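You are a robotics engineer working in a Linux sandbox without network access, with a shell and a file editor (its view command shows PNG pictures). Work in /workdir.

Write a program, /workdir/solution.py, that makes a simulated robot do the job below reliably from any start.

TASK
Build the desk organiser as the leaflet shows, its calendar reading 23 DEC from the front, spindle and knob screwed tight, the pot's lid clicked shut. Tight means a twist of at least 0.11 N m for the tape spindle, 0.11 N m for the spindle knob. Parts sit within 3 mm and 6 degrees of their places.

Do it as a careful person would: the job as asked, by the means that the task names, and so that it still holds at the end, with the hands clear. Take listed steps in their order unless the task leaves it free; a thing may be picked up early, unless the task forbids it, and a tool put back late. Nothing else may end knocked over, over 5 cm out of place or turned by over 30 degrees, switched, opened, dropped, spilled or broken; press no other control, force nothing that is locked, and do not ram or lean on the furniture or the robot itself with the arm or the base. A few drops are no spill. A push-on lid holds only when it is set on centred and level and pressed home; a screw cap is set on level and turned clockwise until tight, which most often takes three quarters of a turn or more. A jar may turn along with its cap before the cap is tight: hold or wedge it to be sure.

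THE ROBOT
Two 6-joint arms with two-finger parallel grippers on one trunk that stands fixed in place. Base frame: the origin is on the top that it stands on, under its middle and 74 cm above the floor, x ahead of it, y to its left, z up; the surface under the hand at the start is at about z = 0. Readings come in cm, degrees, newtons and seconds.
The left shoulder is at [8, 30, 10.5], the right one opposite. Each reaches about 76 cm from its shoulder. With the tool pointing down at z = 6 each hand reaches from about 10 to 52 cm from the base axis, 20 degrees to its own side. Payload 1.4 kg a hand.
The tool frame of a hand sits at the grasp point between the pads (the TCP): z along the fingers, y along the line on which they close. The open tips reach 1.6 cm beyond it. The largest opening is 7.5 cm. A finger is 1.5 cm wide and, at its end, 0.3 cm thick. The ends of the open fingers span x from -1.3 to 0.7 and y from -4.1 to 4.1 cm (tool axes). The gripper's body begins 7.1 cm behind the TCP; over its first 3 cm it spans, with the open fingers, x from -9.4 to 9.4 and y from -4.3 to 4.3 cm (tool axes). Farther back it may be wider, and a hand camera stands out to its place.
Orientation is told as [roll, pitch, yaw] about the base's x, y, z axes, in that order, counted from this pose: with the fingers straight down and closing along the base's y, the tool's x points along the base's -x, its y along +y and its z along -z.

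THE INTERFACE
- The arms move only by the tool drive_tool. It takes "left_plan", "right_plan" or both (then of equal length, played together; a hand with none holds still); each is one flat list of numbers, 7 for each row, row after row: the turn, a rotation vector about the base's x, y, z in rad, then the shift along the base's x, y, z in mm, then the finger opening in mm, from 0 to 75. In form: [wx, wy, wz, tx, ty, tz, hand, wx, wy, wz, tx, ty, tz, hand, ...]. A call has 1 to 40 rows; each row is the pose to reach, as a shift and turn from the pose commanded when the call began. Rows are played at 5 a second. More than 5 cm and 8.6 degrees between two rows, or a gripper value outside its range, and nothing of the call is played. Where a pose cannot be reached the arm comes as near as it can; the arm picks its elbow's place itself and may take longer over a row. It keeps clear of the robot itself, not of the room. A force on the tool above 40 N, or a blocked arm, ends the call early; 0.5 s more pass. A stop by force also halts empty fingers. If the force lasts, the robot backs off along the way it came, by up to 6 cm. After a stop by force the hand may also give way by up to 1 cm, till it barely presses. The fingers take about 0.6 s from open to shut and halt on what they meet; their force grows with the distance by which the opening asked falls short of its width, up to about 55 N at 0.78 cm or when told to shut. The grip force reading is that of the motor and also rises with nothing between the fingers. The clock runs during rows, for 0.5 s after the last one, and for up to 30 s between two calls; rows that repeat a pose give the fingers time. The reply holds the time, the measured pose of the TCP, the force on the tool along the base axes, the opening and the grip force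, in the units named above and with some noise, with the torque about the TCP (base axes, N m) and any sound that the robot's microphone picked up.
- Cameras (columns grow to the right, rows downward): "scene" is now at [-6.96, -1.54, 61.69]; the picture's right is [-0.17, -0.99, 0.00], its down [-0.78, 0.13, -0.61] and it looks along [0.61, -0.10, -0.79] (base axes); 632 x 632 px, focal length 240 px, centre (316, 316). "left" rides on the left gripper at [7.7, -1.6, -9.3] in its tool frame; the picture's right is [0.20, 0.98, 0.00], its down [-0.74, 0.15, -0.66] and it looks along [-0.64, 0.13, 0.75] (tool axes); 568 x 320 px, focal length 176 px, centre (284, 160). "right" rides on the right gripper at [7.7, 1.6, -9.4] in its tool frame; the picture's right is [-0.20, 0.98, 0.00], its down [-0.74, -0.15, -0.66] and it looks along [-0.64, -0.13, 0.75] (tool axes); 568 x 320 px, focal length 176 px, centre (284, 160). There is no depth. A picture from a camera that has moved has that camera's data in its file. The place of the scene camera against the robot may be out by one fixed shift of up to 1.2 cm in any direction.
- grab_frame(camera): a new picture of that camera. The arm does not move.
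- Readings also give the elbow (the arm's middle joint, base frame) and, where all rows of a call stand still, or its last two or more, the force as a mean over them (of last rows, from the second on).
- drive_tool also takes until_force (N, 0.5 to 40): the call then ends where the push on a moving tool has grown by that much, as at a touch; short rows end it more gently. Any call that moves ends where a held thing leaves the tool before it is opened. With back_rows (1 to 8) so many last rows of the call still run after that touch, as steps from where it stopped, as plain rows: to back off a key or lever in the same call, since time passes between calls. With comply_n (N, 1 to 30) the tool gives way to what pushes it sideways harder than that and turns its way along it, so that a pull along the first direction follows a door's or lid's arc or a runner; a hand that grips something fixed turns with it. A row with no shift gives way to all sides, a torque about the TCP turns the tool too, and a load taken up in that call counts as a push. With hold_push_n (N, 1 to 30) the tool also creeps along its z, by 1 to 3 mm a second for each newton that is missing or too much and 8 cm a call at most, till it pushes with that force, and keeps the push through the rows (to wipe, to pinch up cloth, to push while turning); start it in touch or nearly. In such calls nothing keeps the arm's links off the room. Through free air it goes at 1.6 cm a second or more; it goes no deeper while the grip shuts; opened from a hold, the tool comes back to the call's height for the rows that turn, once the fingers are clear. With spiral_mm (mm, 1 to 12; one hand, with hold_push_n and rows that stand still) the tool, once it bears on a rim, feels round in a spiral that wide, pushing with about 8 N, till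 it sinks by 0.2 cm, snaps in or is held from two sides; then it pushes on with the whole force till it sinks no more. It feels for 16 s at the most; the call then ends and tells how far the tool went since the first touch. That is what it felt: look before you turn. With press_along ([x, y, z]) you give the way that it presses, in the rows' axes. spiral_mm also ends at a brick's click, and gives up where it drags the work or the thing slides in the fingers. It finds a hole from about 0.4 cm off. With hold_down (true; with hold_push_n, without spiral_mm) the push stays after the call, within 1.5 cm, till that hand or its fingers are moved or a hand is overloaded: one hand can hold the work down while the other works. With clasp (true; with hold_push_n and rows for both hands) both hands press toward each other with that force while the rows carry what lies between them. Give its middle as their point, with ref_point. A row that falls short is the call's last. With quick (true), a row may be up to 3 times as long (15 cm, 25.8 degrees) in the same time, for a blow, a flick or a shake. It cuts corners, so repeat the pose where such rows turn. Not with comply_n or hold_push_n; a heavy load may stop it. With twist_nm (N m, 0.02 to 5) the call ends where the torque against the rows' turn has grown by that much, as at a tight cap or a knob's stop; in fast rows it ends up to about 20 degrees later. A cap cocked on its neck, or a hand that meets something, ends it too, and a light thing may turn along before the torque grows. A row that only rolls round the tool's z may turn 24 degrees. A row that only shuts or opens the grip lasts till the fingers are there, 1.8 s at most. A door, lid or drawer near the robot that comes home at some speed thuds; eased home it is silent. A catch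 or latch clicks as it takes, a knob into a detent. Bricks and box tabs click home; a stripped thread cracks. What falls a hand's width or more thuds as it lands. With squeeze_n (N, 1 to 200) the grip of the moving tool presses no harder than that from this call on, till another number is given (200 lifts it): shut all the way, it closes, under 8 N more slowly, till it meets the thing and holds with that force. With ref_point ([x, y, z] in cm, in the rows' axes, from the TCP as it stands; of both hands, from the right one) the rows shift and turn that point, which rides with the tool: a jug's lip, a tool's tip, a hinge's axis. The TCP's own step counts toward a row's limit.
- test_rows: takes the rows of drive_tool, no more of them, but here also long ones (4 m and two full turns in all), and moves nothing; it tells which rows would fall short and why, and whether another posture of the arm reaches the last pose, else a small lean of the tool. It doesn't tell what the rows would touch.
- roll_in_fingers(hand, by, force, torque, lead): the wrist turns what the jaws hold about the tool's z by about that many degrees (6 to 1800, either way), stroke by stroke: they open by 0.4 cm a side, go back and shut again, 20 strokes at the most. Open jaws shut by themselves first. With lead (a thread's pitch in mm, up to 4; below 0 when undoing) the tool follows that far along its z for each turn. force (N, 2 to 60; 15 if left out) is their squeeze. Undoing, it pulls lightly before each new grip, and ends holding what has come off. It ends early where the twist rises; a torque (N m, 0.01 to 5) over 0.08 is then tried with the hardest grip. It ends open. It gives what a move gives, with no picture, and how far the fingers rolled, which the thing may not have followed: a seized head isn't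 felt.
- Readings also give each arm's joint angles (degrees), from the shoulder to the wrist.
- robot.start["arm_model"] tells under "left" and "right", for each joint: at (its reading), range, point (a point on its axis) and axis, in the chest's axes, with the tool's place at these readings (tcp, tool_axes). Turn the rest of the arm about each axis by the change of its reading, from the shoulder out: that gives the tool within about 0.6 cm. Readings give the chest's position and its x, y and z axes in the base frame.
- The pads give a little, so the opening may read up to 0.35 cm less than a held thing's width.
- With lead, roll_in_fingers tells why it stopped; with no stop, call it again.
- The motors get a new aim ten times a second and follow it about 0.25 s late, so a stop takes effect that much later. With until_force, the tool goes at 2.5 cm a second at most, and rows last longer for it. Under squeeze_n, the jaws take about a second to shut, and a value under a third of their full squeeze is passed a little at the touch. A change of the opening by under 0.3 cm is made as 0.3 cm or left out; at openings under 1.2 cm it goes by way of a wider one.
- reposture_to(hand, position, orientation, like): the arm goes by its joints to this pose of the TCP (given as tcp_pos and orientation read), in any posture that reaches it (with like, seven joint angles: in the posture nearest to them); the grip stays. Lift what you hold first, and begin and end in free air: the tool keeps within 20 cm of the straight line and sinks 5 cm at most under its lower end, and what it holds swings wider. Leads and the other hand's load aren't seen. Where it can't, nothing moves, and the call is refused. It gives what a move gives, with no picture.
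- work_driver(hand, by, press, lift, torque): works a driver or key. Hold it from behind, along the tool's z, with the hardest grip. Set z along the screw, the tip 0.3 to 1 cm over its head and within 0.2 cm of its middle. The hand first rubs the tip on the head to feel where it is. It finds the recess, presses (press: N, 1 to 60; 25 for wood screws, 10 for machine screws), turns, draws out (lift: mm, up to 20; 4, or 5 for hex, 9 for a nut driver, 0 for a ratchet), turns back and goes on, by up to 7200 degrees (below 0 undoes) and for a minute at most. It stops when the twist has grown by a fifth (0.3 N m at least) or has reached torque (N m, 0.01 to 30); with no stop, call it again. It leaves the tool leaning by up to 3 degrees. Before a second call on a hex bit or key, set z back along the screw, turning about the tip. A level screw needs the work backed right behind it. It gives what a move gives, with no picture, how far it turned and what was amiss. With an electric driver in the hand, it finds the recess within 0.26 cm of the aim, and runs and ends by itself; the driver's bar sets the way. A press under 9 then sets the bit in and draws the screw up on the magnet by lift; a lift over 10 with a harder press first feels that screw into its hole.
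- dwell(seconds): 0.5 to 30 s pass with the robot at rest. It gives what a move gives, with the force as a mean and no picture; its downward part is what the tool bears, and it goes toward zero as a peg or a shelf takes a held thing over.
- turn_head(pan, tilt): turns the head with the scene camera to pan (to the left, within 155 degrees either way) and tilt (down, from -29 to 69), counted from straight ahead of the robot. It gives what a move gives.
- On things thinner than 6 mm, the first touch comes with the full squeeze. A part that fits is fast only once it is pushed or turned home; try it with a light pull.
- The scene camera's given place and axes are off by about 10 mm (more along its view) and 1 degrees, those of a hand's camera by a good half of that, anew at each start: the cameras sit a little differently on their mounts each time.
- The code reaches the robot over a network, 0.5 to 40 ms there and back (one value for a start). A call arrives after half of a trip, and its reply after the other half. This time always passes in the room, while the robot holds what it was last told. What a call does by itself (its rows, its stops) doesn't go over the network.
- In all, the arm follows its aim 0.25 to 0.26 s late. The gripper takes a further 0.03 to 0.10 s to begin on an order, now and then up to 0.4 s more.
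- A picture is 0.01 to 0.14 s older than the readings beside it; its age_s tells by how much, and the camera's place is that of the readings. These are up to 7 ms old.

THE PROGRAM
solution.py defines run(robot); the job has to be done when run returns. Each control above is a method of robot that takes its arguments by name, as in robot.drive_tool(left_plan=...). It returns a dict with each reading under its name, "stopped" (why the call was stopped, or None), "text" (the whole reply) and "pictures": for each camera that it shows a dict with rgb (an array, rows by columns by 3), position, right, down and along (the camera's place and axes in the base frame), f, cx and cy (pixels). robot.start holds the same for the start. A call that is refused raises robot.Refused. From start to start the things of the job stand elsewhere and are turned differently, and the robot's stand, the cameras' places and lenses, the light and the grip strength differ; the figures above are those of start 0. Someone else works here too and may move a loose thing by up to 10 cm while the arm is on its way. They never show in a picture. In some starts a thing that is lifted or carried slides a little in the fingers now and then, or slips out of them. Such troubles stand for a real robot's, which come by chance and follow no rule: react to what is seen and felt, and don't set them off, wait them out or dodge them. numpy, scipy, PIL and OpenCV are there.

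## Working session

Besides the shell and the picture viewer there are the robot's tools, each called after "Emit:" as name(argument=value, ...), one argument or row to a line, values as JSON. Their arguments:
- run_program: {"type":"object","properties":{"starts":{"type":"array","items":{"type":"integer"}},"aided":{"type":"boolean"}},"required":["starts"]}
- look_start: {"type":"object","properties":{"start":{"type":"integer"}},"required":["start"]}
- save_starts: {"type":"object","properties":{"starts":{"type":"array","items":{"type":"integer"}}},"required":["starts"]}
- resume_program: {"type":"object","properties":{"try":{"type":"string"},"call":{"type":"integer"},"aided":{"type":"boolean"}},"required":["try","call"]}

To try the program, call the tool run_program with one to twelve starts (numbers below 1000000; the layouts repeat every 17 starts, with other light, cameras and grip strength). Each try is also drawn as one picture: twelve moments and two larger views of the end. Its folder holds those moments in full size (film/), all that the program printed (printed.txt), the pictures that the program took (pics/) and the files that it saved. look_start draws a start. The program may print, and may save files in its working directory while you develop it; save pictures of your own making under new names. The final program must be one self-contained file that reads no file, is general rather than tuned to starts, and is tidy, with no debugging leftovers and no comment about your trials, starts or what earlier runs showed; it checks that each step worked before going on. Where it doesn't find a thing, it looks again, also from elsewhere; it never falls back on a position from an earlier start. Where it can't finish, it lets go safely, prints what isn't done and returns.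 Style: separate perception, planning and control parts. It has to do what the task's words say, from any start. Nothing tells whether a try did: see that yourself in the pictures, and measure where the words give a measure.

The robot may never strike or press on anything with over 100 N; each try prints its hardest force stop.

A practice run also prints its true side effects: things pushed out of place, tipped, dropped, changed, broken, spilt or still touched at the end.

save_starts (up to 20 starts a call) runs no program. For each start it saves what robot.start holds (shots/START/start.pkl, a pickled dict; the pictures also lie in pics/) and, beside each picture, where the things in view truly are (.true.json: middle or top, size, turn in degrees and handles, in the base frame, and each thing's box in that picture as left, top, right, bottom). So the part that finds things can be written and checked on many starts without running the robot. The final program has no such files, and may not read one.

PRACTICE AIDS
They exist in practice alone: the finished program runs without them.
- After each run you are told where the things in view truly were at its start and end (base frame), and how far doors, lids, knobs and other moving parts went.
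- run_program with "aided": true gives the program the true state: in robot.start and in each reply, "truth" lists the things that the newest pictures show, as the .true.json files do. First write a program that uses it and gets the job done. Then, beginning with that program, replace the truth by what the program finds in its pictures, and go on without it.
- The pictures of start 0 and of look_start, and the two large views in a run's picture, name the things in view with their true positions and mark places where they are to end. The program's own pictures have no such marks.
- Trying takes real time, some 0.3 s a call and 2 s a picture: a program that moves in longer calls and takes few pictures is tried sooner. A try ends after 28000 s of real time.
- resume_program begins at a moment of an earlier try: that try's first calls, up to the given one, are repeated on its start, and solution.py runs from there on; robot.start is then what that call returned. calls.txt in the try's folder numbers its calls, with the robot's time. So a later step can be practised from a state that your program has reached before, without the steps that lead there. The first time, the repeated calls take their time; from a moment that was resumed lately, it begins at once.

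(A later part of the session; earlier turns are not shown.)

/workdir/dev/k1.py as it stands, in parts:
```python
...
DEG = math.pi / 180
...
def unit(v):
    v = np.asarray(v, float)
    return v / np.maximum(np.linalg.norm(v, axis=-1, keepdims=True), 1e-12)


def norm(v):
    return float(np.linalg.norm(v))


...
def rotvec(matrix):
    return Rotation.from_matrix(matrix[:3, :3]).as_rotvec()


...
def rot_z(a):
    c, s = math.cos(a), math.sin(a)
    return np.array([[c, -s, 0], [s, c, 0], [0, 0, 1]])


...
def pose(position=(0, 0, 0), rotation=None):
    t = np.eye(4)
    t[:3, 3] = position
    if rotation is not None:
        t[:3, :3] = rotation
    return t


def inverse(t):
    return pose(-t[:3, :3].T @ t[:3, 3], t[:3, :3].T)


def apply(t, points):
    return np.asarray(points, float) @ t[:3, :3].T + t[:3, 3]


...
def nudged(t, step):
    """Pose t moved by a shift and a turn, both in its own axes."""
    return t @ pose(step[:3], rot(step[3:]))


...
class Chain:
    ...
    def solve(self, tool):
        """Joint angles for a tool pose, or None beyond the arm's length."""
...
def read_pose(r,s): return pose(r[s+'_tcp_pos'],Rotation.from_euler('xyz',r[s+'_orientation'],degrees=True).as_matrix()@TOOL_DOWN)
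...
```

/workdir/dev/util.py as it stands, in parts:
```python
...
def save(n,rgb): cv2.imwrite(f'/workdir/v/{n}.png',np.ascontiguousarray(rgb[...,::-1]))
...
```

View /workdir/v/a.png

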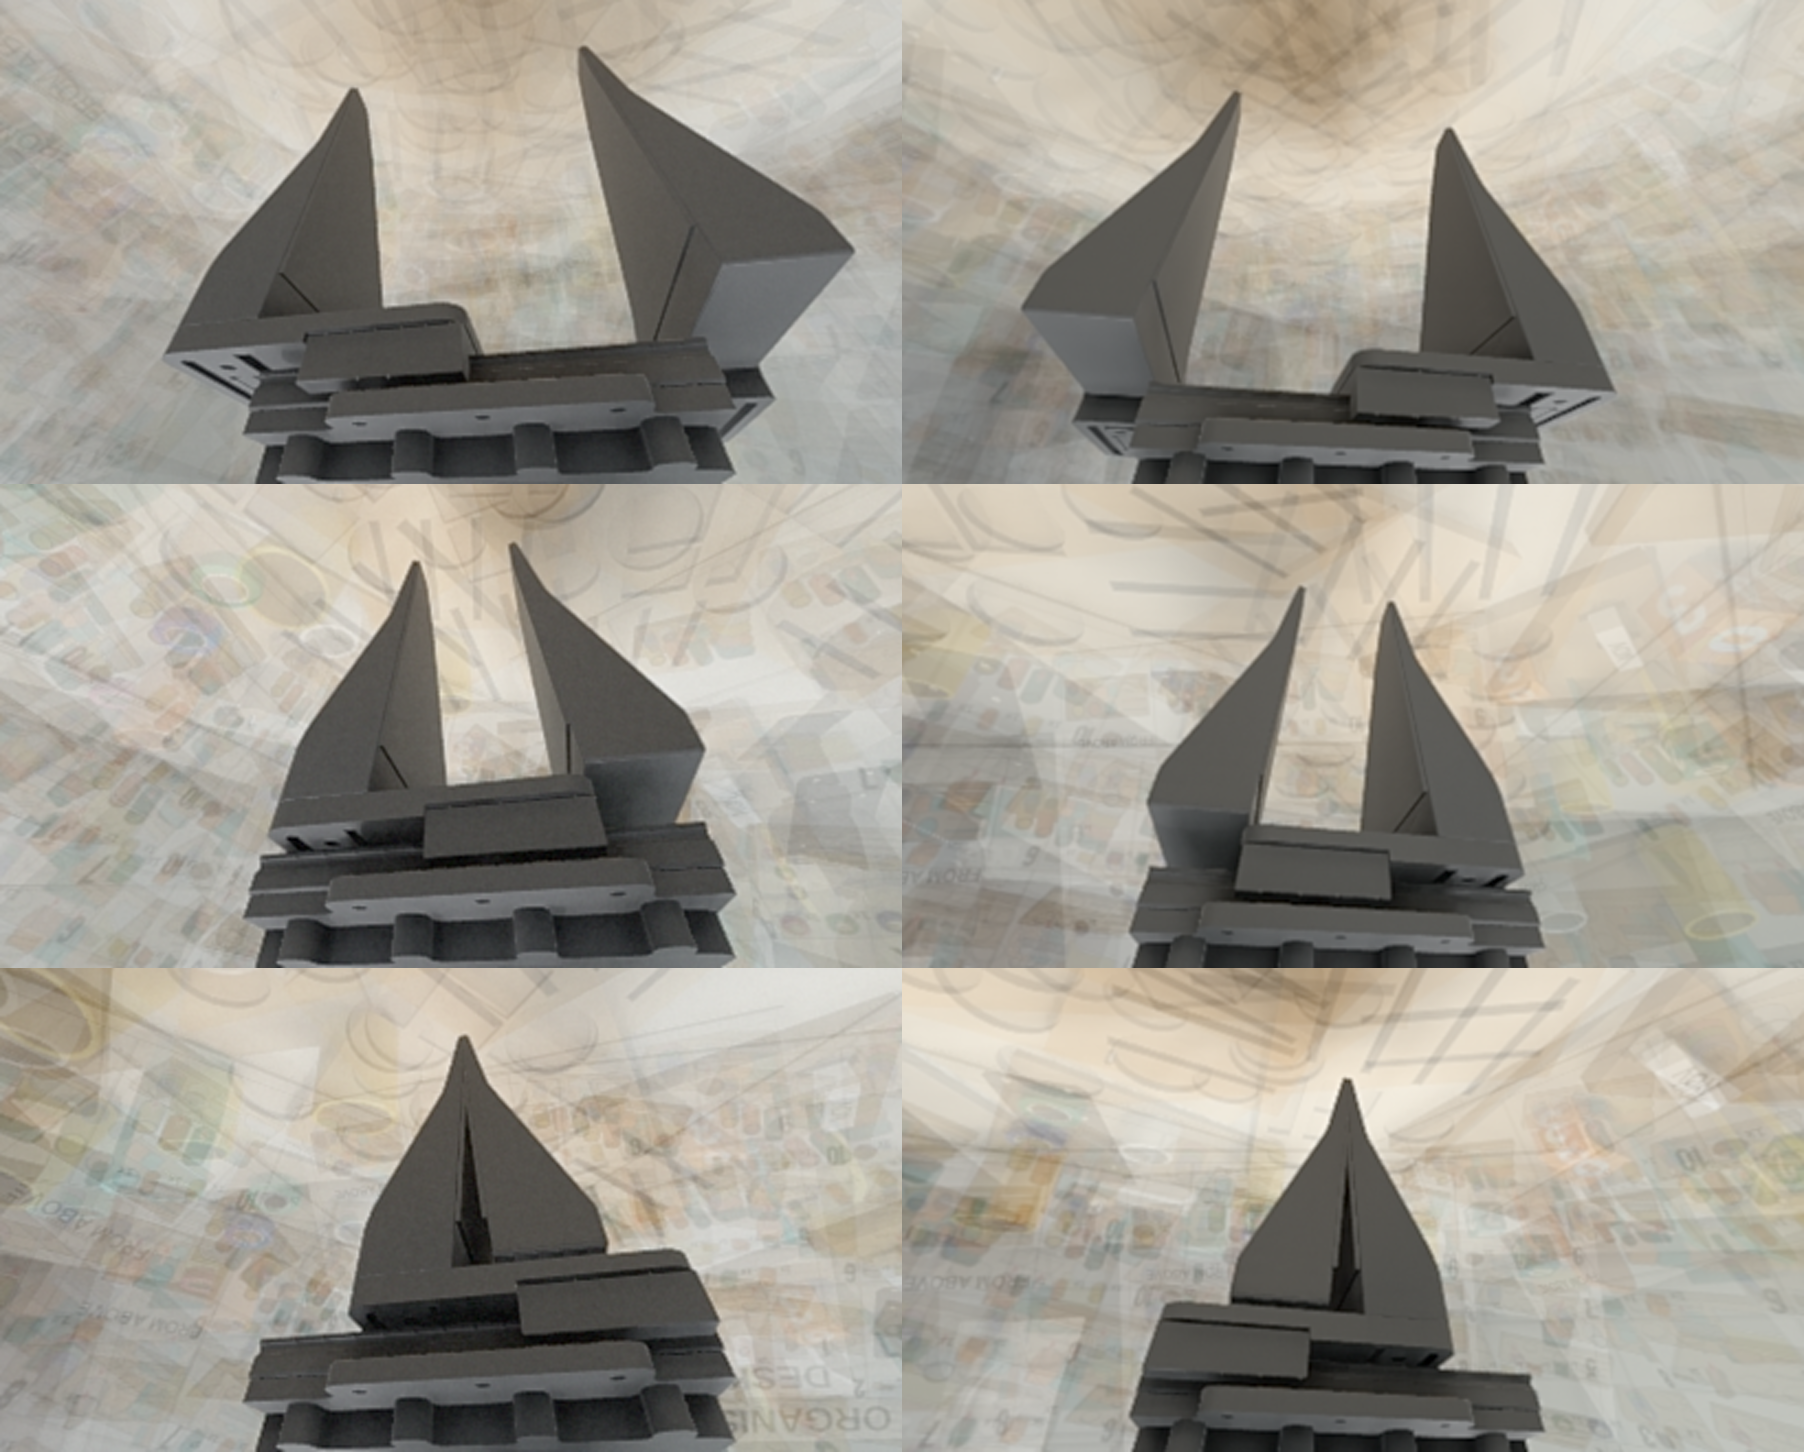

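```bash
cd /workdir; cat > dev/trk.py <<'E'
from k1 import *; from util import *
np.set_printoptions(precision=3,suppress=True,linewidth=200)
def seg(a,b,out,step=.3,trim=.15):
    a,b=np.array(a,float),np.array(b,float); L=norm(b-a); n=max(1,int(round((L-2*trim)/step)))
    s=trim+(L-2*trim)*(np.arange(n)+.5)/n; t=unit(b-a)
    return np.c_[a+s[:,None]*t,np.tile(t,(n,1)),np.tile(out,(n,1))]
def rect_edges(u,v,a,b,z,sign):
    c=[(u-a/2,v-b/2),(u+a/2,v-b/2),(u+a/2,v+b/2),(u-a/2,v+b/2)]; o=[-Y,X,Y,-X]
    return [np.c_[c[i],],] if 0 else np.vstack([seg((*c[i],z),(*c[(i+1)%4],z),sign*o[i]) for i in range(4)])
def circ(u,v,r,z,sign,n=48):
    a=np.arange(n)*2*np.pi/n; d=np.c_[np.cos(a),np.sin(a),0*a]
    return np.c_[np.array([u,v,z])+r*d,np.cross(Z,d),sign*d]
G0=dict(h=2.0,su=-10.45,sl=9.1,sw=.68,sv0=4.8,sv1=1.6,sv2=-1.6,sv3=-4.8,c0=-1.4,c1=4.7,c2=10.8,cv=3.9,cr=2.47,q0=-2.75,q1=1.3,qv=-1.8,qs=3.72,bu=-.7,bv=-5.4,bl=7.75,bw=1.72,pu=6.7,pv=-3.5,pr=2.27,bias=0.)
def base_edges(g,fixn=None):
    h=g['h']; out=[]
    def R(u,v,a,b,z,sign,kind,na,nb):
        c=np.array([(u-a/2,v-b/2,z),(u+a/2,v-b/2,z),(u+a/2,v+b/2,z),(u-a/2,v+b/2,z)]); o=[-Y,X,Y,-X]
        for i in range(4):
            n=(na,nb)[i%2]; s=(np.arange(n)+1)/(n+1); p=c[i]+s[:,None]*(c[(i+1)%4]-c[i])
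            out.append(np.c_[p,np.tile(unit(c[(i+1)%4]-c[i]),(n,1)),np.tile(sign*o[i],(n,1)),np.full(n,kind)])
    R(0,0,32,14,h,1,0,80,35); R(0,0,32,14,0,1,3,80,35)
    for k in range(4): R(g['su'],g[f'sv{k}'],g['sl'],g['sw'],h,-1,1,24,2)
    for k in range(2): R(g[f'q{k}'],g['qv'],g['qs'],g['qs'],h,-1,2,10,10)
    R(g['bu'],g['bv'],g['bl'],g['bw'],h,-1,2,20,4)
    for k in range(3): out.append(np.c_[circ(g[f'c{k}'],g['cv'],g['cr'],h,-1),np.full(48,2)])
    out.append(np.c_[circ(g['pu'],g['pv'],g['pr'],h,-1),np.full(48,2)])
    return np.vstack(out)
def cam_pose(p):
    u,_,vt=np.linalg.svd(np.c_[p['right'],p['down'],p['along']]); return pose(p['position'],u@vt)
def proj(C,P,f,c):
    q=apply(inverse(C),P); return q[:,:2]/np.maximum(q[:,2:],1e-3)*f+c,q
def measure(img,mask,C,E,f,c,R):
    uv,q=proj(C,E[:,:3],f,c); t=proj(C,E[:,:3]+.01*E[:,3:6],f,c)[0]-uv; o=proj(C,E[:,:3]+.01*E[:,6:9],f,c)[0]-uv
    t=unit(t); n=np.c_[t[:,1],-t[:,0]]
    facing=((C[:3,3]-E[:,:3])*E[:,6:9]).sum(1)/np.linalg.norm(q,axis=1)
    sg=np.sign((n*o).sum(1)); n*=sg[:,None]
    H,W=img.shape[:2]; ok=(q[:,2]>2)&(uv[:,0]>3)&(uv[:,0]<W-4)&(uv[:,1]>3)&(uv[:,1]<H-4)
    ok[ok]&=~mask[uv[ok,1].astype(int),uv[ok,0].astype(int)]
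    k=E[:,9]; ok&=(k==0)|(k==1)|(facing>.15)
    ok&=~((k==0)&(facing>0)&(facing<.15))
    i=np.where(ok)[0]; s=np.arange(-R-2,R+2.01,.5)
    pr=0
    for d in(-1.,0,1.):
        xy=(uv[i,None]+s[None,:,None]*n[i,None]+d*t[i,None]).astype('f4'); pr=pr+cv2.remap(img,xy[...,0],xy[...,1],cv2.INTER_LINEAR,borderMode=cv2.BORDER_REPLICATE)/3
    d=pr[:,2:]-pr[:,:-2]; s=s[1:-1]; lum=d.mean(2); ch=d[...,0]-d[...,2]
    sil=((k[i]==0)&(facing[i]<0))|(k[i]==3)
    sc=np.where(sil[:,None],np.maximum(-ch,0),np.maximum(-lum,0))/ (pr[:,1:-1].mean(2)+40)
    return i,uv[i],n[i],q[i],s,sc
def jac(q,n,f):
    g=np.c_[n*f/q[:,2:],-(n*q[:,:2]).sum(1)*f/q[:,2]**2]
    return -np.c_[g,np.cross(q,g)]
def peaks(s,sc,sig):
    m=(sc[:,1:-1]>=sc[:,2:])&(sc[:,1:-1]>sc[:,:-2])&(sc[:,1:-1]>.02)
    w=m*np.minimum(sc[:,1:-1],.15)*np.exp(-.5*(s[1:-1]/sig)**2); j=w.argmax(1)+1; a=np.arange(len(j))
    l,c,r=sc[a,j-1],sc[a,j],sc[a,j+1]; off=.25*(l-r)/np.minimum(l-2*c+r,-1e-9)
    return s[j]+np.clip(off,-.25,.25),np.minimum(c/.1,1)*(w.max(1)>0)
def fit(p,C,E,mask,sig0,f=None,rng=np.random.default_rng(0)):
    img=p['rgb'].astype('f4'); f=f or p['f']; c=np.array([p['cx']-.5,p['cy']-.5])
    for R,sg in(((30,1),(16,.5),(8,.2)) if sig0 is not None else ()):
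        i,uv,n,q,s,sc=measure(img,mask,C,E,f,c,R)
        if len(i)<40: return None
        J=jac(q,n,f); sc=np.minimum(sc,.12); mu=np.zeros(6); S=np.diag((sig0*sg)**2)
        for it in range(7):
            bl=max(np.sqrt(np.median(((J@S)*J).sum(1)))*.3,.7); sb=ndimage.gaussian_filter1d(sc,bl*2,axis=1)
            D=rng.multivariate_normal(mu,S,800); j=np.rint((D@J.T-s[0])*2).astype(int); okk=(j>=0)&(j<len(s))
            v=(sb[np.arange(len(i))[None],np.clip(j,0,len(s)-1)]*okk).sum(1); b=D[np.argsort(-v)[:40]]
            mu=b.mean(0); S=np.cov(b.T)*1.2+S*.1
        C=nudged(C,mu)
    for sig in(3,2,1.5,1,1,.8,.8):
        i,uv,n,q,s,sc=measure(img,mask,C,E,f,c,5)
        if len(i)<40: return None
        r,w=peaks(s,sc,sig*1.5); J=jac(q,n,f); d=np.zeros(6)
        for _ in range(3):
            ww=w/(1+((r-J@d)/(sig*.5))**2); H=J.T@(J*ww[:,None]); d=np.linalg.solve(H+np.diag([.1]*3+[100]*3),J.T@(ww*r))
        C=nudged(C,d)
    res=r-J@d
    return dict(C=C,H=H,i=i,n=n,x=uv+n*r[:,None],w=ww,res=res,inl=((abs(res)<.7)&(w>.2)).mean(),N=len(i))
def grip_mask(log,side,g):
    es=[e for e in log if e['side']==side and e['tag']=='cal' and abs(e['r'][side+'_opening']-g)<.3]
    a=np.array([e['pic']['rgb'].astype('f4') for e in es]); m=(np.sort(a.mean(3),0)[-1]<95)
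    lab,n=ndimage.label(ndimage.binary_opening(m,iterations=1)); keep=np.unique(lab[-1,200:380]); m=np.isin(lab,keep[keep>0])
    m[250:,170:420]=True
    return ndimage.binary_dilation(m,iterations=4)
def draw(p,F,E,k=2):
    a=up(p['rgb'],k); c=np.array([p['cx']-.5,p['cy']-.5]); uv=proj(F['C'],E[F['i'],:3],p['f'],c)[0]
    for (x,y),r,w in zip(uv,F['res'],F['w']): cv2.circle(a,(int((x+.5)*k),int((y+.5)*k)),1,(0,255,0) if abs(r)<.7 and w>.1 else (255,0,0),-1)
    return a
E
cd dev; cat > c1.py <<'E'
from trk import *
log=pickle.load(open('../runs/003_start2/log.pkl','rb'))
B=pose([29.1,-16,0],rot_z(-92*DEG)); E=base_edges(G0)
masks={}; out=[]; ims=[]
for k,e in enumerate(log):
    if e['pic'] is None: continue
    s=e['side']; key=(s,round(e['r'][s+'_opening']*2))
    if key not in masks: masks[key]=grip_mask(log,s,key[1]/2)
    C0=inverse(B)@cam_pose(e['pic'])
    best=None
    for t in range(3 if e['tag']=='cal' else 1):
        F=fit(e['pic'],C0,E,masks[key],np.r_[[.7]*3,[3*DEG]*3])
        if F and (best is None or F['inl']>best['inl']): best=F
        if best and best['inl']>.75: break
    F=best
    if F is None: continue
    d=B@F['C']; n=cam_pose(e['pic'])
    if e['tag']=='cal': print(k,s,F['N'],round(F['inl'],2),np.median(abs(F['res'])).round(2),d[:3,3]-n[:3,3],rotvec(d[:3,:3]@n[:3,:3].T)/DEG)
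    out.append((k,F))
    if k in(108,114,159,168): ims.append(draw(e['pic'],F,E,1.6))
pickle.dump((out,masks),open('c1.pkl','wb'))
save('a',np.vstack([np.hstack(ims[:2]),np.hstack(ims[2:])]))
E
time python3 c1.py
```

```text
100 right 182 0.85 0.33 [-0.42  -0.26   0.512] [-0.091 -0.965  0.656]
101 right 373 0.94 0.16 [0.466 0.569 0.604] [-0.074 -2.874  0.083]
102 right 390 0.73 0.26 [0.517 0.536 0.081] [ 0.315 -2.129  0.524]
103 right 378 0.82 0.25 [ 0.016 -0.718 -0.389] [-0.369 -2.587  1.027]
104 right 348 0.82 0.28 [-0.174 -0.636  0.31 ] [-0.009 -2.292  0.499]
105 right 342 0.84 0.2 [0.354 0.16  0.162] [-0.2   -2.792  0.595]
106 right 576 0.8 0.29 [-0.261 -0.295  0.225] [ 0.478 -2.233  0.565]
107 right 160 0.84 0.28 [-0.103 -0.289  0.07 ] [-1.599 -1.677  0.31 ]
108 right 236 0.87 0.28 [-0.547 -0.892  0.192] [-0.058 -2.232  1.119]
109 right 628 0.75 0.28 [-0.624 -0.411  0.36 ] [ 0.421 -2.11   0.332]
110 right 253 0.84 0.33 [0.109 0.511 0.13 ] [-0.356 -3.701  0.631]
111 right 286 0.81 0.29 [-0.8   -0.555  0.472] [ 0.168 -1.969  0.473]
112 right 347 0.85 0.28 [0.67  0.891 0.184] [ 0.412 -2.577  0.693]
113 right 331 0.96 0.19 [0.314 0.876 0.402] [ 0.391 -2.918  0.217]
114 right 336 0.88 0.21 [0.237 0.962 0.606] [-0.02  -3.024  0.776]
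115 right 427 0.82 0.22 [0.367 0.463 0.499] [-0.258 -2.554  0.51 ]
116 right 304 0.77 0.22 [0.45  0.208 0.314] [-0.149 -2.928  0.042]
117 right 490 0.91 0.24 [0.768 0.454 1.223] [-1.728 -2.322  1.12 ]
118 right 316 0.73 0.28 [0.643 0.563 0.276] [ 0.4   -2.219  0.465]
119 right 351 0.77 0.21 [ 0.164 -0.164  0.061] [-0.043 -2.304  0.801]
120 right 511 0.86 0.24 [ 0.327 -0.19   0.087] [-0.781 -2.553  0.783]
121 right 479 0.8 0.25 [ 0.15  -0.766  0.157] [-1.546 -1.985  0.476]
122 right 161 0.84 0.25 [ 1.591 -0.158  1.608] [-2.473  4.332 -1.041]
123 right 446 0.84 0.25 [0.268 0.698 0.524] [-0.46  -3.004  0.297]
124 right 576 0.79 0.42 [ 0.132 -0.165  0.425] [-0.907 -2.508  0.219]
125 right 553 0.77 0.36 [ 0.268 -0.144  0.388] [-0.701 -2.78  -0.063]
126 right 307 0.78 0.4 [0.438 0.678 0.156] [ 0.283 -2.816  0.65 ]
127 right 333 0.72 0.29 [0.339 0.613 0.244] [ 0.47  -2.722  0.547]
128 right 463 0.81 0.35 [0.39  0.277 0.176] [-0.489 -2.6    0.643]
129 right 306 0.87 0.2 [0.413 0.744 0.013] [ 0.559 -2.77   0.446]
130 right 438 0.88 0.25 [0.542 0.852 0.708] [-0.444 -2.815  0.803]
131 right 613 0.83 0.24 [ 0.079 -0.263 -0.013] [ 0.336 -2.624  0.507]
132 right 390 0.84 0.21 [0.626 0.487 0.821] [-1.109 -2.511  0.669]
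133 right 277 0.78 0.22 [0.63  0.233 0.204] [ 0.023 -2.666  0.128]
134 right 451 0.74 0.27 [-0.704 -0.523  0.315] [ 0.29  -2.082  0.795]
135 right 239 0.82 0.31 [-0.512 -0.715  0.356] [ 0.108 -1.675  0.525]
139 left 456 0.78 0.29 [1.481 1.51  0.153] [ 3.499  0.345 -1.83 ]
140 left 621 0.81 0.25 [ 0.434  1.704 -0.125] [ 4.223 -0.299 -1.653]
141 left 268 0.76 0.21 [1.793 0.675 0.684] [ 3.264  0.243 -2.357]
142 left 397 0.78 0.18 [1.415 1.291 0.105] [ 3.142  0.201 -2.168]
143 left 450 0.8 0.25 [ 0.275  1.674 -0.412] [ 4.178  0.037 -1.499]
144 left 534 0.73 0.26 [0.287 1.782 0.191] [ 3.802  0.199 -2.063]
145 left 515 0.8 0.23 [ 1.77   0.937 -0.077] [ 3.261  0.294 -2.151]
146 left 369 0.71 0.4 [0.422 1.313 1.177] [ 4.477  1.325 -1.938]
147 left 418 0.77 0.3 [0.991 1.748 0.375] [ 3.29   0.061 -2.081]
148 left 225 0.71 0.23 [-0.83   0.777 -0.335] [ 4.148  1.07  -1.975]
149 left 343 0.76 0.2 [-0.713  0.702 -0.256] [ 4.168  0.57  -1.789]
150 left 506 0.73 0.23 [0.47  1.618 0.262] [ 3.913 -0.087 -1.824]
151 left 471 0.75 0.28 [-0.904  0.08  -0.952] [ 4.641  0.371 -1.846]
152 left 384 0.76 0.24 [-0.783  0.845 -0.236] [ 4.262  0.418 -1.915]
153 left 507 0.78 0.19 [ 1.688  1.69  -0.095] [ 3.17   0.007 -1.926]
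154 left 476 0.92 0.2 [ 1.796  0.966 -0.1  ] [ 3.435  0.38  -2.042]
155 left 487 0.72 0.29 [ 1.074  1.925 -0.273] [ 3.249 -0.315 -1.743]
156 left 530 0.85 0.19 [ 1.741  1.628 -0.227] [ 3.116 -0.141 -1.869]
157 left 491 0.81 0.21 [ 1.46   1.622 -0.371] [ 3.367  0.039 -1.974]
158 left 518 0.75 0.23 [ 0.195  1.635 -0.1  ] [ 3.304  0.343 -2.046]
159 left 436 0.72 0.29 [-0.477  1.051 -0.257] [ 4.45   0.78  -1.451]
160 left 632 0.77 0.28 [-0.081  1.72  -0.114] [ 4.182  0.351 -1.497]
161 left 641 0.76 0.31 [-0.535  1.072 -0.678] [ 4.629 -0.216 -1.719]
162 left 467 0.74 0.26 [-0.225  1.396 -0.373] [ 4.349 -0.021 -1.738]
163 left 486 0.77 0.22 [-0.456  1.103 -0.135] [ 4.514  0.29  -1.798]
164 left 526 0.78 0.22 [0.875 1.787 0.176] [ 3.464  0.44  -1.956]
165 left 386 0.68 0.25 [-0.61  -0.209 -0.887] [ 4.468  0.714 -1.994]
166 left 401 0.66 0.28 [1.083 1.597 0.214] [ 3.471 -0.404 -1.883]
167 left 447 0.74 0.26 [-0.886  0.093 -0.366] [ 4.196  0.671 -2.181]
168 left 518 0.9 0.19 [ 1.066  1.78  -0.178] [ 3.342  0.387 -1.704]
169 left 554 0.66 0.4 [-0.604  0.889 -0.062] [ 3.718  0.268 -2.038]
170 left 379 0.73 0.29 [2.097 0.569 0.625] [ 3.566  0.211 -2.478]
171 left 506 0.76 0.28 [-0.803  0.694 -0.094] [ 4.006  0.573 -2.232]
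172 left 354 0.83 0.18 [1.916 0.547 0.337] [ 4.108  0.427 -2.037]
173 left 330 0.72 0.27 [-0.855 -0.256 -0.63 ] [ 4.608  0.953 -2.021]
174 left 356 0.72 0.29 [-0.845 -0.486 -0.63 ] [ 4.637  0.728 -2.082]
real	0m21.173s
user	0m39.630s
sys	0m0.320s
```

View /workdir/v/a.png

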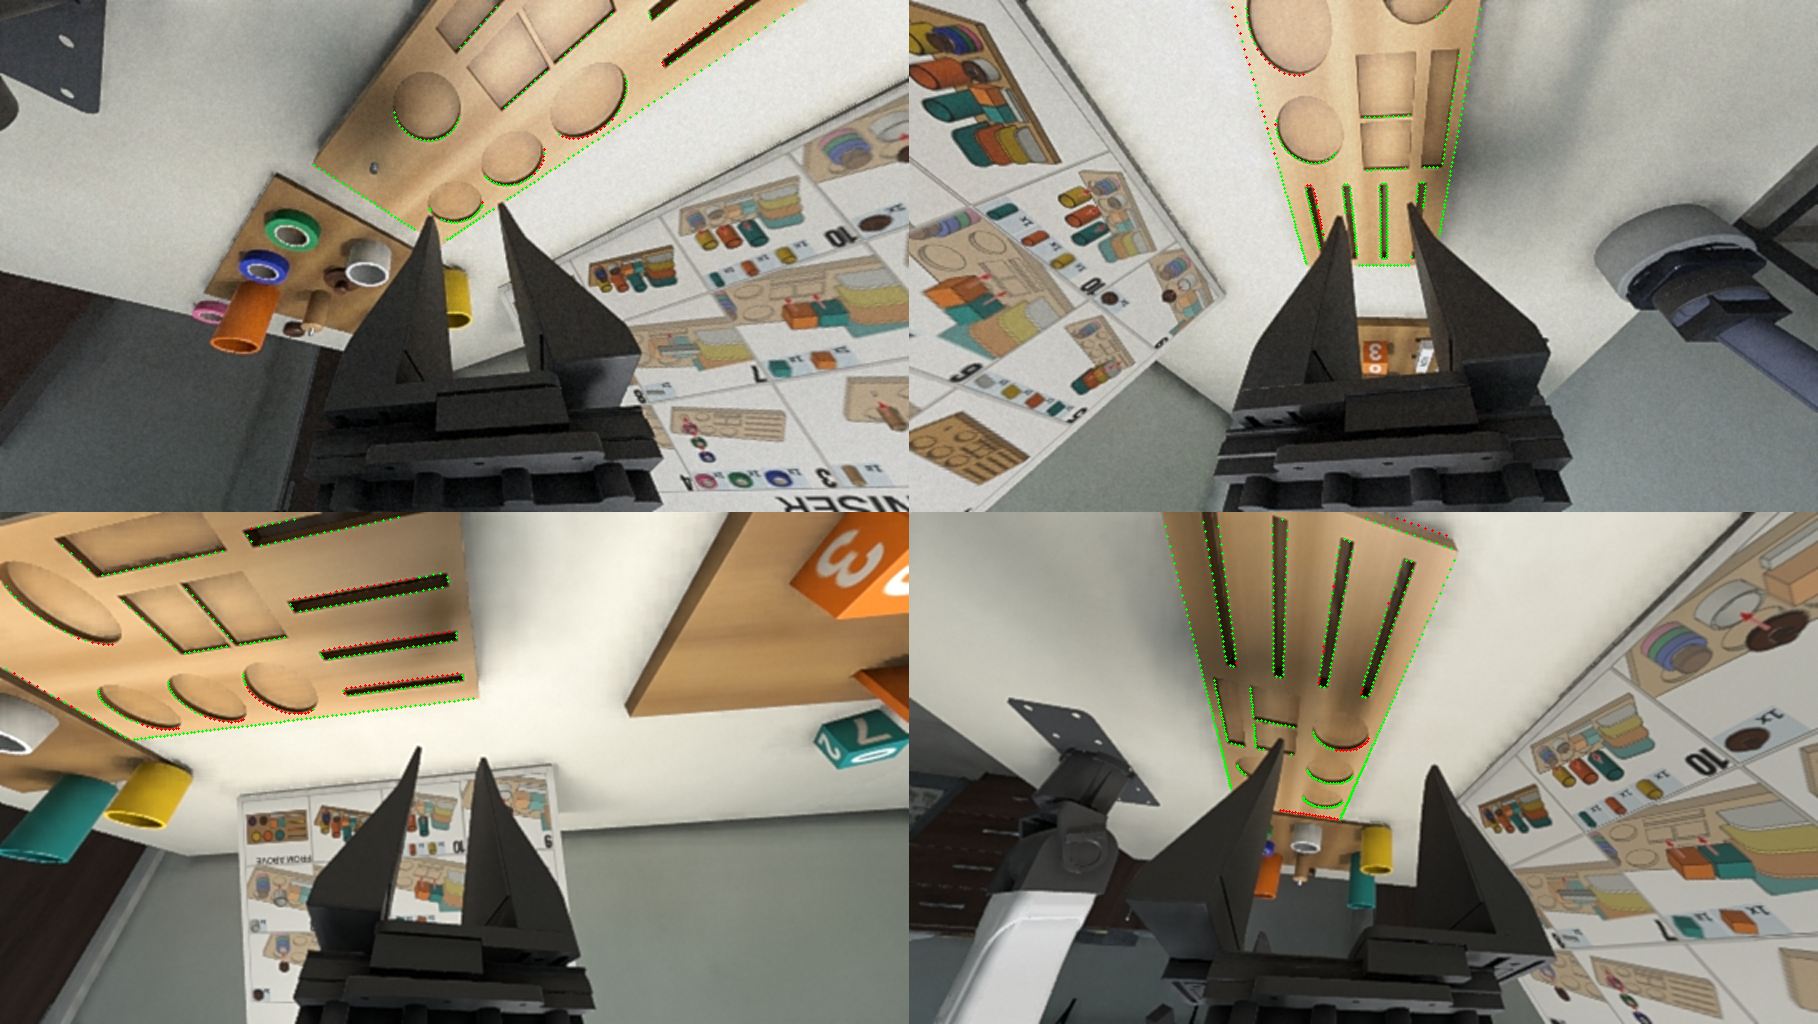

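```bash
cd /workdir/dev; export OMP_NUM_THREADS=1 OPENBLAS_NUM_THREADS=1; cat > c2.py <<'E'
from trk import *
log=pickle.load(open('../runs/003_start2/log.pkl','rb')); out,masks=pickle.load(open('c1.pkl','rb'))
out=[(k,F) for k,F in out if log[k]['tag']=='cal' and k!=122]
names=[n for n in G0 if n!='bias']; extra=[a+s for s in('l','r') for a in('f','k','cx','cy','b')]
x=np.array([G0[n] for n in names]+[0]*len(extra),float)
def resid(x,k,F,C,E=None):
    g=dict(zip(names+extra,x)); s=log[k]['side'][0]
    if E is None: E=base_edges(g)
    q=apply(inverse(C),E[F['i'],:3]); m=q[:,:2]/q[:,2:]; m=m*(1+g['k'+s]*.01*(m**2).sum(1,keepdims=True))
    uv=m*(175.5+g['f'+s])+[283.5+g['cx'+s],159.5+g['cy'+s]]
    return ((F['x']-uv)*F['n']).sum(1)-g['b'+s]*(E[F['i'],9]%3>0),q
for rnd in range(3):
  for it in range(4):
    Es=[base_edges(dict(zip(names+extra,x+d))) for d in np.vstack([np.zeros(len(x)),1e-4*np.eye(len(x))])]
    H=np.eye(len(x))*.01; b=np.zeros(len(x)); keep=[]; allr=[]
    for k,F in out:
        r,q=resid(x,k,F,F['C'],Es[0]); Jx=-np.array([(resid(x+1e-4*np.eye(len(x))[j],k,F,F['C'],Es[j+1])[0]-r)/1e-4 for j in range(len(x))]).T
        Jc=jac(q,F['n'],175.5); w=(F['w']>0.02)/(1+(r/.35)**2); A=np.linalg.inv(Jc.T@(Jc*w[:,None])); Bm=Jc.T@(Jx*w[:,None]); bc=Jc.T@(w*r)
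        H+=Jx.T@(Jx*w[:,None])-Bm.T@A@Bm; b+=Jx.T@(w*r)-Bm.T@A@bc; keep.append((A,Bm,bc)); allr.append(r[F['w']>.02])
    d=np.linalg.solve(H,b); x+=d
    for (k,F),(A,Bm,bc) in zip(out,keep): F['C']=nudged(F['C'],A@(bc-Bm@d))
  print(np.median(abs(np.concatenate(allr))),{n:round(float(v),3) for n,v in zip(names+extra,x)})
  E=base_edges(dict(zip(names+extra,x)))
  if rnd<2: out=[(k,fit(log[k]['pic'],F['C'],E,masks[(log[k]['side'],round(log[k]['r'][log[k]['side']+'_opening']*2))],None)) for k,F in out]
pickle.dump((out,dict(zip(names+extra,x))),open('c2.pkl','wb'))
E
time python3 c2.py
```

```text
0.13239125236777005 {'h': 1.756, 'su': -10.516, 'sl': 9.121, 'sw': 0.715, 'sv0': 4.842, 'sv1': 1.625, 'sv2': -1.585, 'sv3': -4.796, 'c0': -1.511, 'c1': 4.688, 'c2': 10.898, 'cv': 3.805, 'cr': 2.493, 'q0': -2.822, 'q1': 1.172, 'qv': -1.808, 'qs': 3.808, 'bu': 2.675, 'bv': -5.425, 'bl': 0.685, 'bw': 1.796, 'pu': 6.577, 'pv': -3.607, 'pr': 2.295, 'fl': -0.035, 'kl': -0.07, 'cxl': -0.16, 'cyl': 1.443, 'fr': 0.302, 'kr': -0.101, 'cxr': -0.136, 'cyr': 1.256, 'br': 0.586}
0.13226091768093573 {'h': 1.732, 'su': -10.518, 'sl': 9.129, 'sw': 0.719, 'sv0': 4.846, 'sv1': 1.628, 'sv2': -1.583, 'sv3': -4.794, 'c0': -1.511, 'c1': 4.691, 'c2': 10.901, 'cv': 3.806, 'cr': 2.496, 'q0': -2.821, 'q1': 1.172, 'qv': -1.807, 'qs': 3.811, 'bu': 2.7, 'bv': -5.414, 'bl': 0.715, 'bw': 1.776, 'pu': 6.578, 'pv': -3.606, 'pr': 2.297, 'fl': -0.019, 'kl': -0.091, 'cxl': -0.134, 'cyl': 1.52, 'fr': 0.223, 'kr': -0.112, 'cxr': -0.163, 'cyr': 1.192, 'br': 0.607}
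0.13235271562151807 {'h': 1.733, 'su': -10.518, 'sl': 9.129, 'sw': 0.718, 'sv0': 4.846, 'sv1': 1.628, 'sv2': -1.583, 'sv3': -4.794, 'c0': -1.511, 'c1': 4.691, 'c2': 10.901, 'cv': 3.806, 'cr': 2.496, 'q0': -2.82, 'q1': 1.173, 'qv': -1.807, 'qs': 3.811, 'bu': 2.702, 'bv': -5.414, 'bl': 0.714, 'bw': 1.776, 'pu': 6.579, 'pv': -3.606, 'pr': 2.297, 'fl': -0.056, 'kl': -0.088, 'cxl': -0.137, 'cyl': 1.47, 'fr': 0.222, 'kr': -0.109, 'cxr': -0.153, 'cyr': 1.189, 'br': 0.605}
real	0m6.015s
user	0m5.775s
sys	0m0.133s
```

```bash
cd /workdir/dev; export OMP_NUM_THREADS=1 OPENBLAS_NUM_THREADS=1; sed -i "s/for a in('f','k','cx','cy','b')/for a in('f','k','cx','cy','e')/; s/g\['b'+s\]/g['e'+s]/" c2.py
sed -i "s|/ (pr\[:,1:-1\].mean(2)+40)|/ (pr.mean((1,2))[:,None]+40)|; s|img=p\['rgb'\].astype('f4'); f=f|img=255*(p['rgb'].astype('f4')/255)**float(os.environ.get('GAM',1)); f=f|" trk.py
sed -i "s/^G0=.*/G0=dict(h=1.8,su=-10.5,sl=9.1,sw=.7,sv0=4.8,sv1=1.6,sv2=-1.6,sv3=-4.8,c0=-1.5,c1=4.7,c2=10.9,cv=3.8,cr=2.47,q0=-2.8,q1=1.2,qv=-1.8,qs=3.76,bu=-.8,bv=-5.4,bl=7.75,bw=1.76,pu=6.6,pv=-3.6,pr=2.27,bias=0.)/" trk.py
for g in 2.2 1.5 1; do GAM=$g python3 c2.py | tail -1; done
```

```text
0.09444843553459581 {'h': 1.816, 'su': -10.48, 'sl': 9.148, 'sw': 0.735, 'sv0': 4.78, 'sv1': 1.576, 'sv2': -1.62, 'sv3': -4.815, 'c0': -1.479, 'c1': 4.714, 'c2': 10.903, 'cv': 3.785, 'cr': 2.475, 'q0': -2.773, 'q1': 1.223, 'qv': -1.815, 'qs': 3.754, 'bu': -0.774, 'bv': -5.42, 'bl': 7.73, 'bw': 1.746, 'pu': 6.616, 'pv': -3.614, 'pr': 2.272, 'fl': 2.012, 'kl': 0.116, 'cxl': 0.418, 'cyl': 1.349, 'el': 0.213, 'fr': -0.01, 'kr': 0.056, 'cxr': 0.075, 'cyr': -0.539, 'er': 0.201}
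0.07413904508096436 {'h': 1.76, 'su': -10.498, 'sl': 9.133, 'sw': 0.724, 'sv0': 4.812, 'sv1': 1.6, 'sv2': -1.605, 'sv3': -4.809, 'c0': -1.494, 'c1': 4.705, 'c2': 10.904, 'cv': 3.802, 'cr': 2.477, 'q0': -2.797, 'q1': 1.199, 'qv': -1.807, 'qs': 3.761, 'bu': -0.8, 'bv': -5.417, 'bl': 7.739, 'bw': 1.752, 'pu': 6.602, 'pv': -3.609, 'pr': 2.275, 'fl': 0.562, 'kl': -0.015, 'cxl': 0.059, 'cyl': 0.81, 'el': 0.267, 'fr': 0.242, 'kr': -0.016, 'cxr': 0.044, 'cyr': 0.247, 'er': 0.239}
0.08677173221003365 {'h': 1.743, 'su': -10.507, 'sl': 9.124, 'sw': 0.714, 'sv0': 4.829, 'sv1': 1.614, 'sv2': -1.594, 'sv3': -4.803, 'c0': -1.5, 'c1': 4.703, 'c2': 10.908, 'cv': 3.807, 'cr': 2.481, 'q0': -2.805, 'q1': 1.191, 'qv': -1.805, 'qs': 3.771, 'bu': -0.809, 'bv': -5.417, 'bl': 7.751, 'bw': 1.762, 'pu': 6.598, 'pv': -3.607, 'pr': 2.282, 'fl': 0.245, 'kl': -0.081, 'cxl': -0.058, 'cyl': 1.163, 'el': 0.345, 'fr': 0.205, 'kr': -0.058, 'cxr': -0.032, 'cyr': 0.673, 'er': 0.297}
```

```bash
cd /workdir/dev; export OMP_NUM_THREADS=1 OPENBLAS_NUM_THREADS=1 GAM=1.5; cat > c3.py <<'E'
from trk import *
log=pickle.load(open('../runs/003_start2/log.pkl','rb')); out,masks=pickle.load(open('c1.pkl','rb'))
G=dict(G0); G.update(sl=9.08,sw=.68,cr=2.45,qs=3.71,bl=7.69,bw=1.70,pr=2.25,h=1.8); E=base_edges(G)
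B=pose([29.1,-16,0],rot_z(-92*DEG)); D=[]
for k,F in out:
    if k==122: continue
    e=log[k]; s=e['side']; F=fit(e['pic'],F['C'],E,masks[(s,round(e['r'][s+'_opening']*2))],None)
    D.append(dict(k=k,side=s,tag=e['tag'],C=B@F['C'],H=F['H'],N=cam_pose(e['pic']),T=read_pose(e['r'],s),cmd=e['cmd'],r=e['r'],inl=F['inl']))
pickle.dump(D,open('c3.pkl','wb'))
for d in D:
    if d['tag']=='st':
        M=inverse(d['T'])@d['N']; T=d['C']@inverse(M)
        print(d['k'],(d['cmd'][:3,3]),(d['T'][:3,3]-d['cmd'][:3,3])*10,(T[:3,3]-d['T'][:3,3])*10,rotvec(d['C'][:3,:3]@d['N'][:3,:3].T)/DEG,round(d['inl'],2))
E
python3 c3.py
```

```text
3 [ 27. -22.   8.] [-2.7 -1.3  0.9] [ 4.619 -4.67   1.943] [-0.784 -2.409  0.383] 1.0
5 [ 27.2 -22.    8. ] [-3.7 -1.4 -0.4] [ 4.743 -4.13   1.56 ] [-0.755 -2.475  0.476] 1.0
7 [ 27.4 -22.    8. ] [-3.9 -1.3 -0.9] [ 4.512 -3.652  1.78 ] [-0.78  -2.371  0.554] 1.0
9 [ 27.6 -22.    8. ] [-2.2 -0.5 -0.6] [ 4.607 -3.797  1.695] [-0.762 -2.356  0.588] 1.0
11 [ 27.8 -22.    8. ] [-1.7 -0.9 -0.3] [ 4.319 -3.668  1.708] [-0.787 -2.376  0.625] 1.0
13 [ 27.6 -22.    8. ] [ 0.  -0.5 -0.2] [ 4.673 -4.103  1.566] [-0.774 -2.315  0.567] 1.0
15 [ 27.4 -22.    8. ] [ 0.5 -0.6 -0.7] [ 5.098 -4.395  1.454] [-0.761 -2.321  0.449] 1.0
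17 [ 27.2 -22.    8. ] [ 1.4 -0.7 -0.1] [ 4.916 -4.623  1.679] [-0.794 -2.329  0.347] 1.0
19 [ 27. -22.   8.] [ 1.4 -1.2 -0.3] [ 4.899 -4.441  1.641] [-0.758 -2.391  0.322] 1.0
21 [ 26.8 -22.    8. ] [ 2.  -1.1 -0.8] [ 4.981 -4.649  1.884] [-0.794 -2.387  0.337] 1.0
23 [ 26.6 -22.    8. ] [ 2.2 -1.6 -0.8] [ 4.779 -4.426  1.745] [-0.783 -2.416  0.373] 1.0
25 [ 26.4 -22.    8. ] [ 2.5 -1.  -0.5] [ 5.168 -4.56   1.64 ] [-0.771 -2.424  0.331] 1.0
27 [ 26.2 -22.    8. ] [ 1.4 -1.7 -0.9] [ 4.939 -4.552  1.666] [-0.771 -2.38   0.342] 1.0
29 [ 26.4 -22.    8. ] [-0.5 -1.1 -0.4] [ 4.94  -4.598  1.57 ] [-0.761 -2.454  0.32 ] 1.0
31 [ 26.6 -22.    8. ] [-0.7 -1.4 -0.9] [ 4.655 -4.016  1.708] [-0.792 -2.43   0.435] 1.0
33 [ 26.8 -22.    8. ] [-1.1 -1.1 -0.6] [ 4.61  -4.014  1.726] [-0.774 -2.429  0.503] 1.0
35 [ 27. -22.   8.] [-0.8 -0.1 -0.2] [ 4.601 -3.725  1.631] [-0.766 -2.456  0.531] 1.0
37 [ 27.  -21.8   8. ] [-0.  -1.1  0. ] [ 5.047 -4.584  1.778] [-0.767 -2.372  0.345] 1.0
39 [ 27.  -21.6   8. ] [-0.2 -1.5 -0.1] [ 4.878 -4.681  1.513] [-0.749 -2.395  0.334] 1.0
41 [ 27.  -21.4   8. ] [ 0.6 -0.9  0.5] [ 4.903 -4.385  1.822] [-0.752 -2.422  0.338] 1.0
43 [ 27.  -21.2   8. ] [ 0.  -2.2  0.6] [ 4.955 -4.558  1.469] [-0.723 -2.379  0.356] 1.0
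45 [ 27.  -21.4   8. ] [ 0.3 -0.3 -0.4] [ 4.76  -3.917  1.546] [-0.753 -2.42   0.405] 1.0
47 [ 27.  -21.6   8. ] [ 0.5  1.3 -0.2] [ 4.615 -3.546  1.523] [-0.74  -2.446  0.483] 1.0
49 [ 27.  -21.8   8. ] [-0.   0.6 -0.4] [ 4.507 -3.569  1.585] [-0.75  -2.417  0.57 ] 1.0
51 [ 27. -22.   8.] [-0.8 -0.1 -0.7] [ 4.415 -3.478  1.631] [-0.785 -2.404  0.585] 1.0
53 [ 27.  -22.2   8. ] [-0.3  0.  -1.2] [ 4.25  -3.673  1.575] [-0.79  -2.379  0.573] 1.0
55 [ 27.  -22.4   8. ] [ 0.2 -0.  -0.8] [ 4.423 -3.607  1.361] [-0.791 -2.459  0.565] 1.0
57 [ 27.  -22.6   8. ] [ 0.6 -0.4 -0.8] [ 4.619 -3.453  1.673] [-0.811 -2.394  0.573] 1.0
59 [ 27.  -22.8   8. ] [ 0.5 -0.3 -1.2] [ 4.357 -3.74   1.816] [-0.829 -2.376  0.599] 1.0
61 [ 27.  -22.6   8. ] [ 0.  -1.1 -1.2] [ 4.935 -4.929  1.843] [-0.81  -2.373  0.362] 1.0
63 [ 27.  -22.4   8. ] [-0.3 -1.1 -1.4] [ 4.753 -4.947  1.698] [-0.784 -2.433  0.325] 1.0
65 [ 27.  -22.2   8. ] [-0.9 -1.8 -1.1] [ 4.965 -4.736  1.639] [-0.799 -2.425  0.337] 1.0
67 [ 27. -22.   8.] [-0.9 -2.2 -0.5] [ 4.9   -4.56   1.699] [-0.787 -2.453  0.326] 1.0
69 [ 27.  -22.    8.2] [-0.4 -2.1 -1.7] [ 4.864 -4.426  1.907] [-0.782 -2.419  0.343] 1.0
71 [ 27.  -22.    8.4] [ 0.2 -1.4 -0.9] [ 5.089 -4.612  1.406] [-0.782 -2.426  0.351] 1.0
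73 [ 27.  -22.    8.6] [ 0.2 -1.1 -1.2] [ 4.92  -4.629  1.705] [-0.79  -2.419  0.323] 1.0
75 [ 27.  -22.    8.8] [-0.4 -1.4 -1.6] [ 5.042 -4.442  1.607] [-0.778 -2.379  0.367] 1.0
77 [ 27.  -22.    8.6] [ 0.1 -1.  -0.5] [ 4.972 -4.785  1.807] [-0.778 -2.339  0.336] 1.0
79 [ 27.  -22.    8.4] [0.7 0.1 0.2] [ 4.943 -4.494  1.955] [-0.797 -2.376  0.322] 1.0
81 [ 27.  -22.    8.2] [ 0.9 -0.1  0.9] [ 4.773 -4.402  1.811] [-0.776 -2.414  0.349] 1.0
83 [ 27. -22.   8.] [ 0.5 -0.7  0.5] [ 4.65  -4.111  1.657] [-0.774 -2.41   0.389] 1.0
85 [ 27.  -22.    7.8] [ 0.2 -0.9  1.2] [ 4.841 -4.153  1.572] [-0.784 -2.394  0.425] 1.0
87 [ 27.  -22.    7.6] [ 0.7 -0.1  1.4] [ 4.471 -4.093  1.688] [-0.742 -2.377  0.405] 1.0
89 [ 27.  -22.    7.4] [ 0.2 -0.4  1.5] [ 4.586 -4.156  1.748] [-0.78  -2.405  0.407] 1.0
91 [ 27.  -22.    7.2] [-0.1 -0.3  0.9] [ 4.823 -4.656  1.83 ] [-0.776 -2.398  0.347] 1.0
93 [ 27.  -22.    7.4] [-0.1 -0.7 -1. ] [ 4.779 -4.255  1.615] [-0.762 -2.425  0.4  ] 1.0
95 [ 27.  -22.    7.6] [ 0.5 -0.3 -0.8] [ 4.807 -4.066  1.657] [-0.774 -2.406  0.444] 0.99
97 [ 27.  -22.    7.8] [-0.4 -1.2 -2.2] [ 4.673 -3.598  1.463] [-0.763 -2.417  0.535] 1.0
99 [ 27. -22.   8.] [ 0.7 -0.5 -1.4] [ 4.578 -4.197  1.448] [-0.739 -2.469  0.46 ] 1.0
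```

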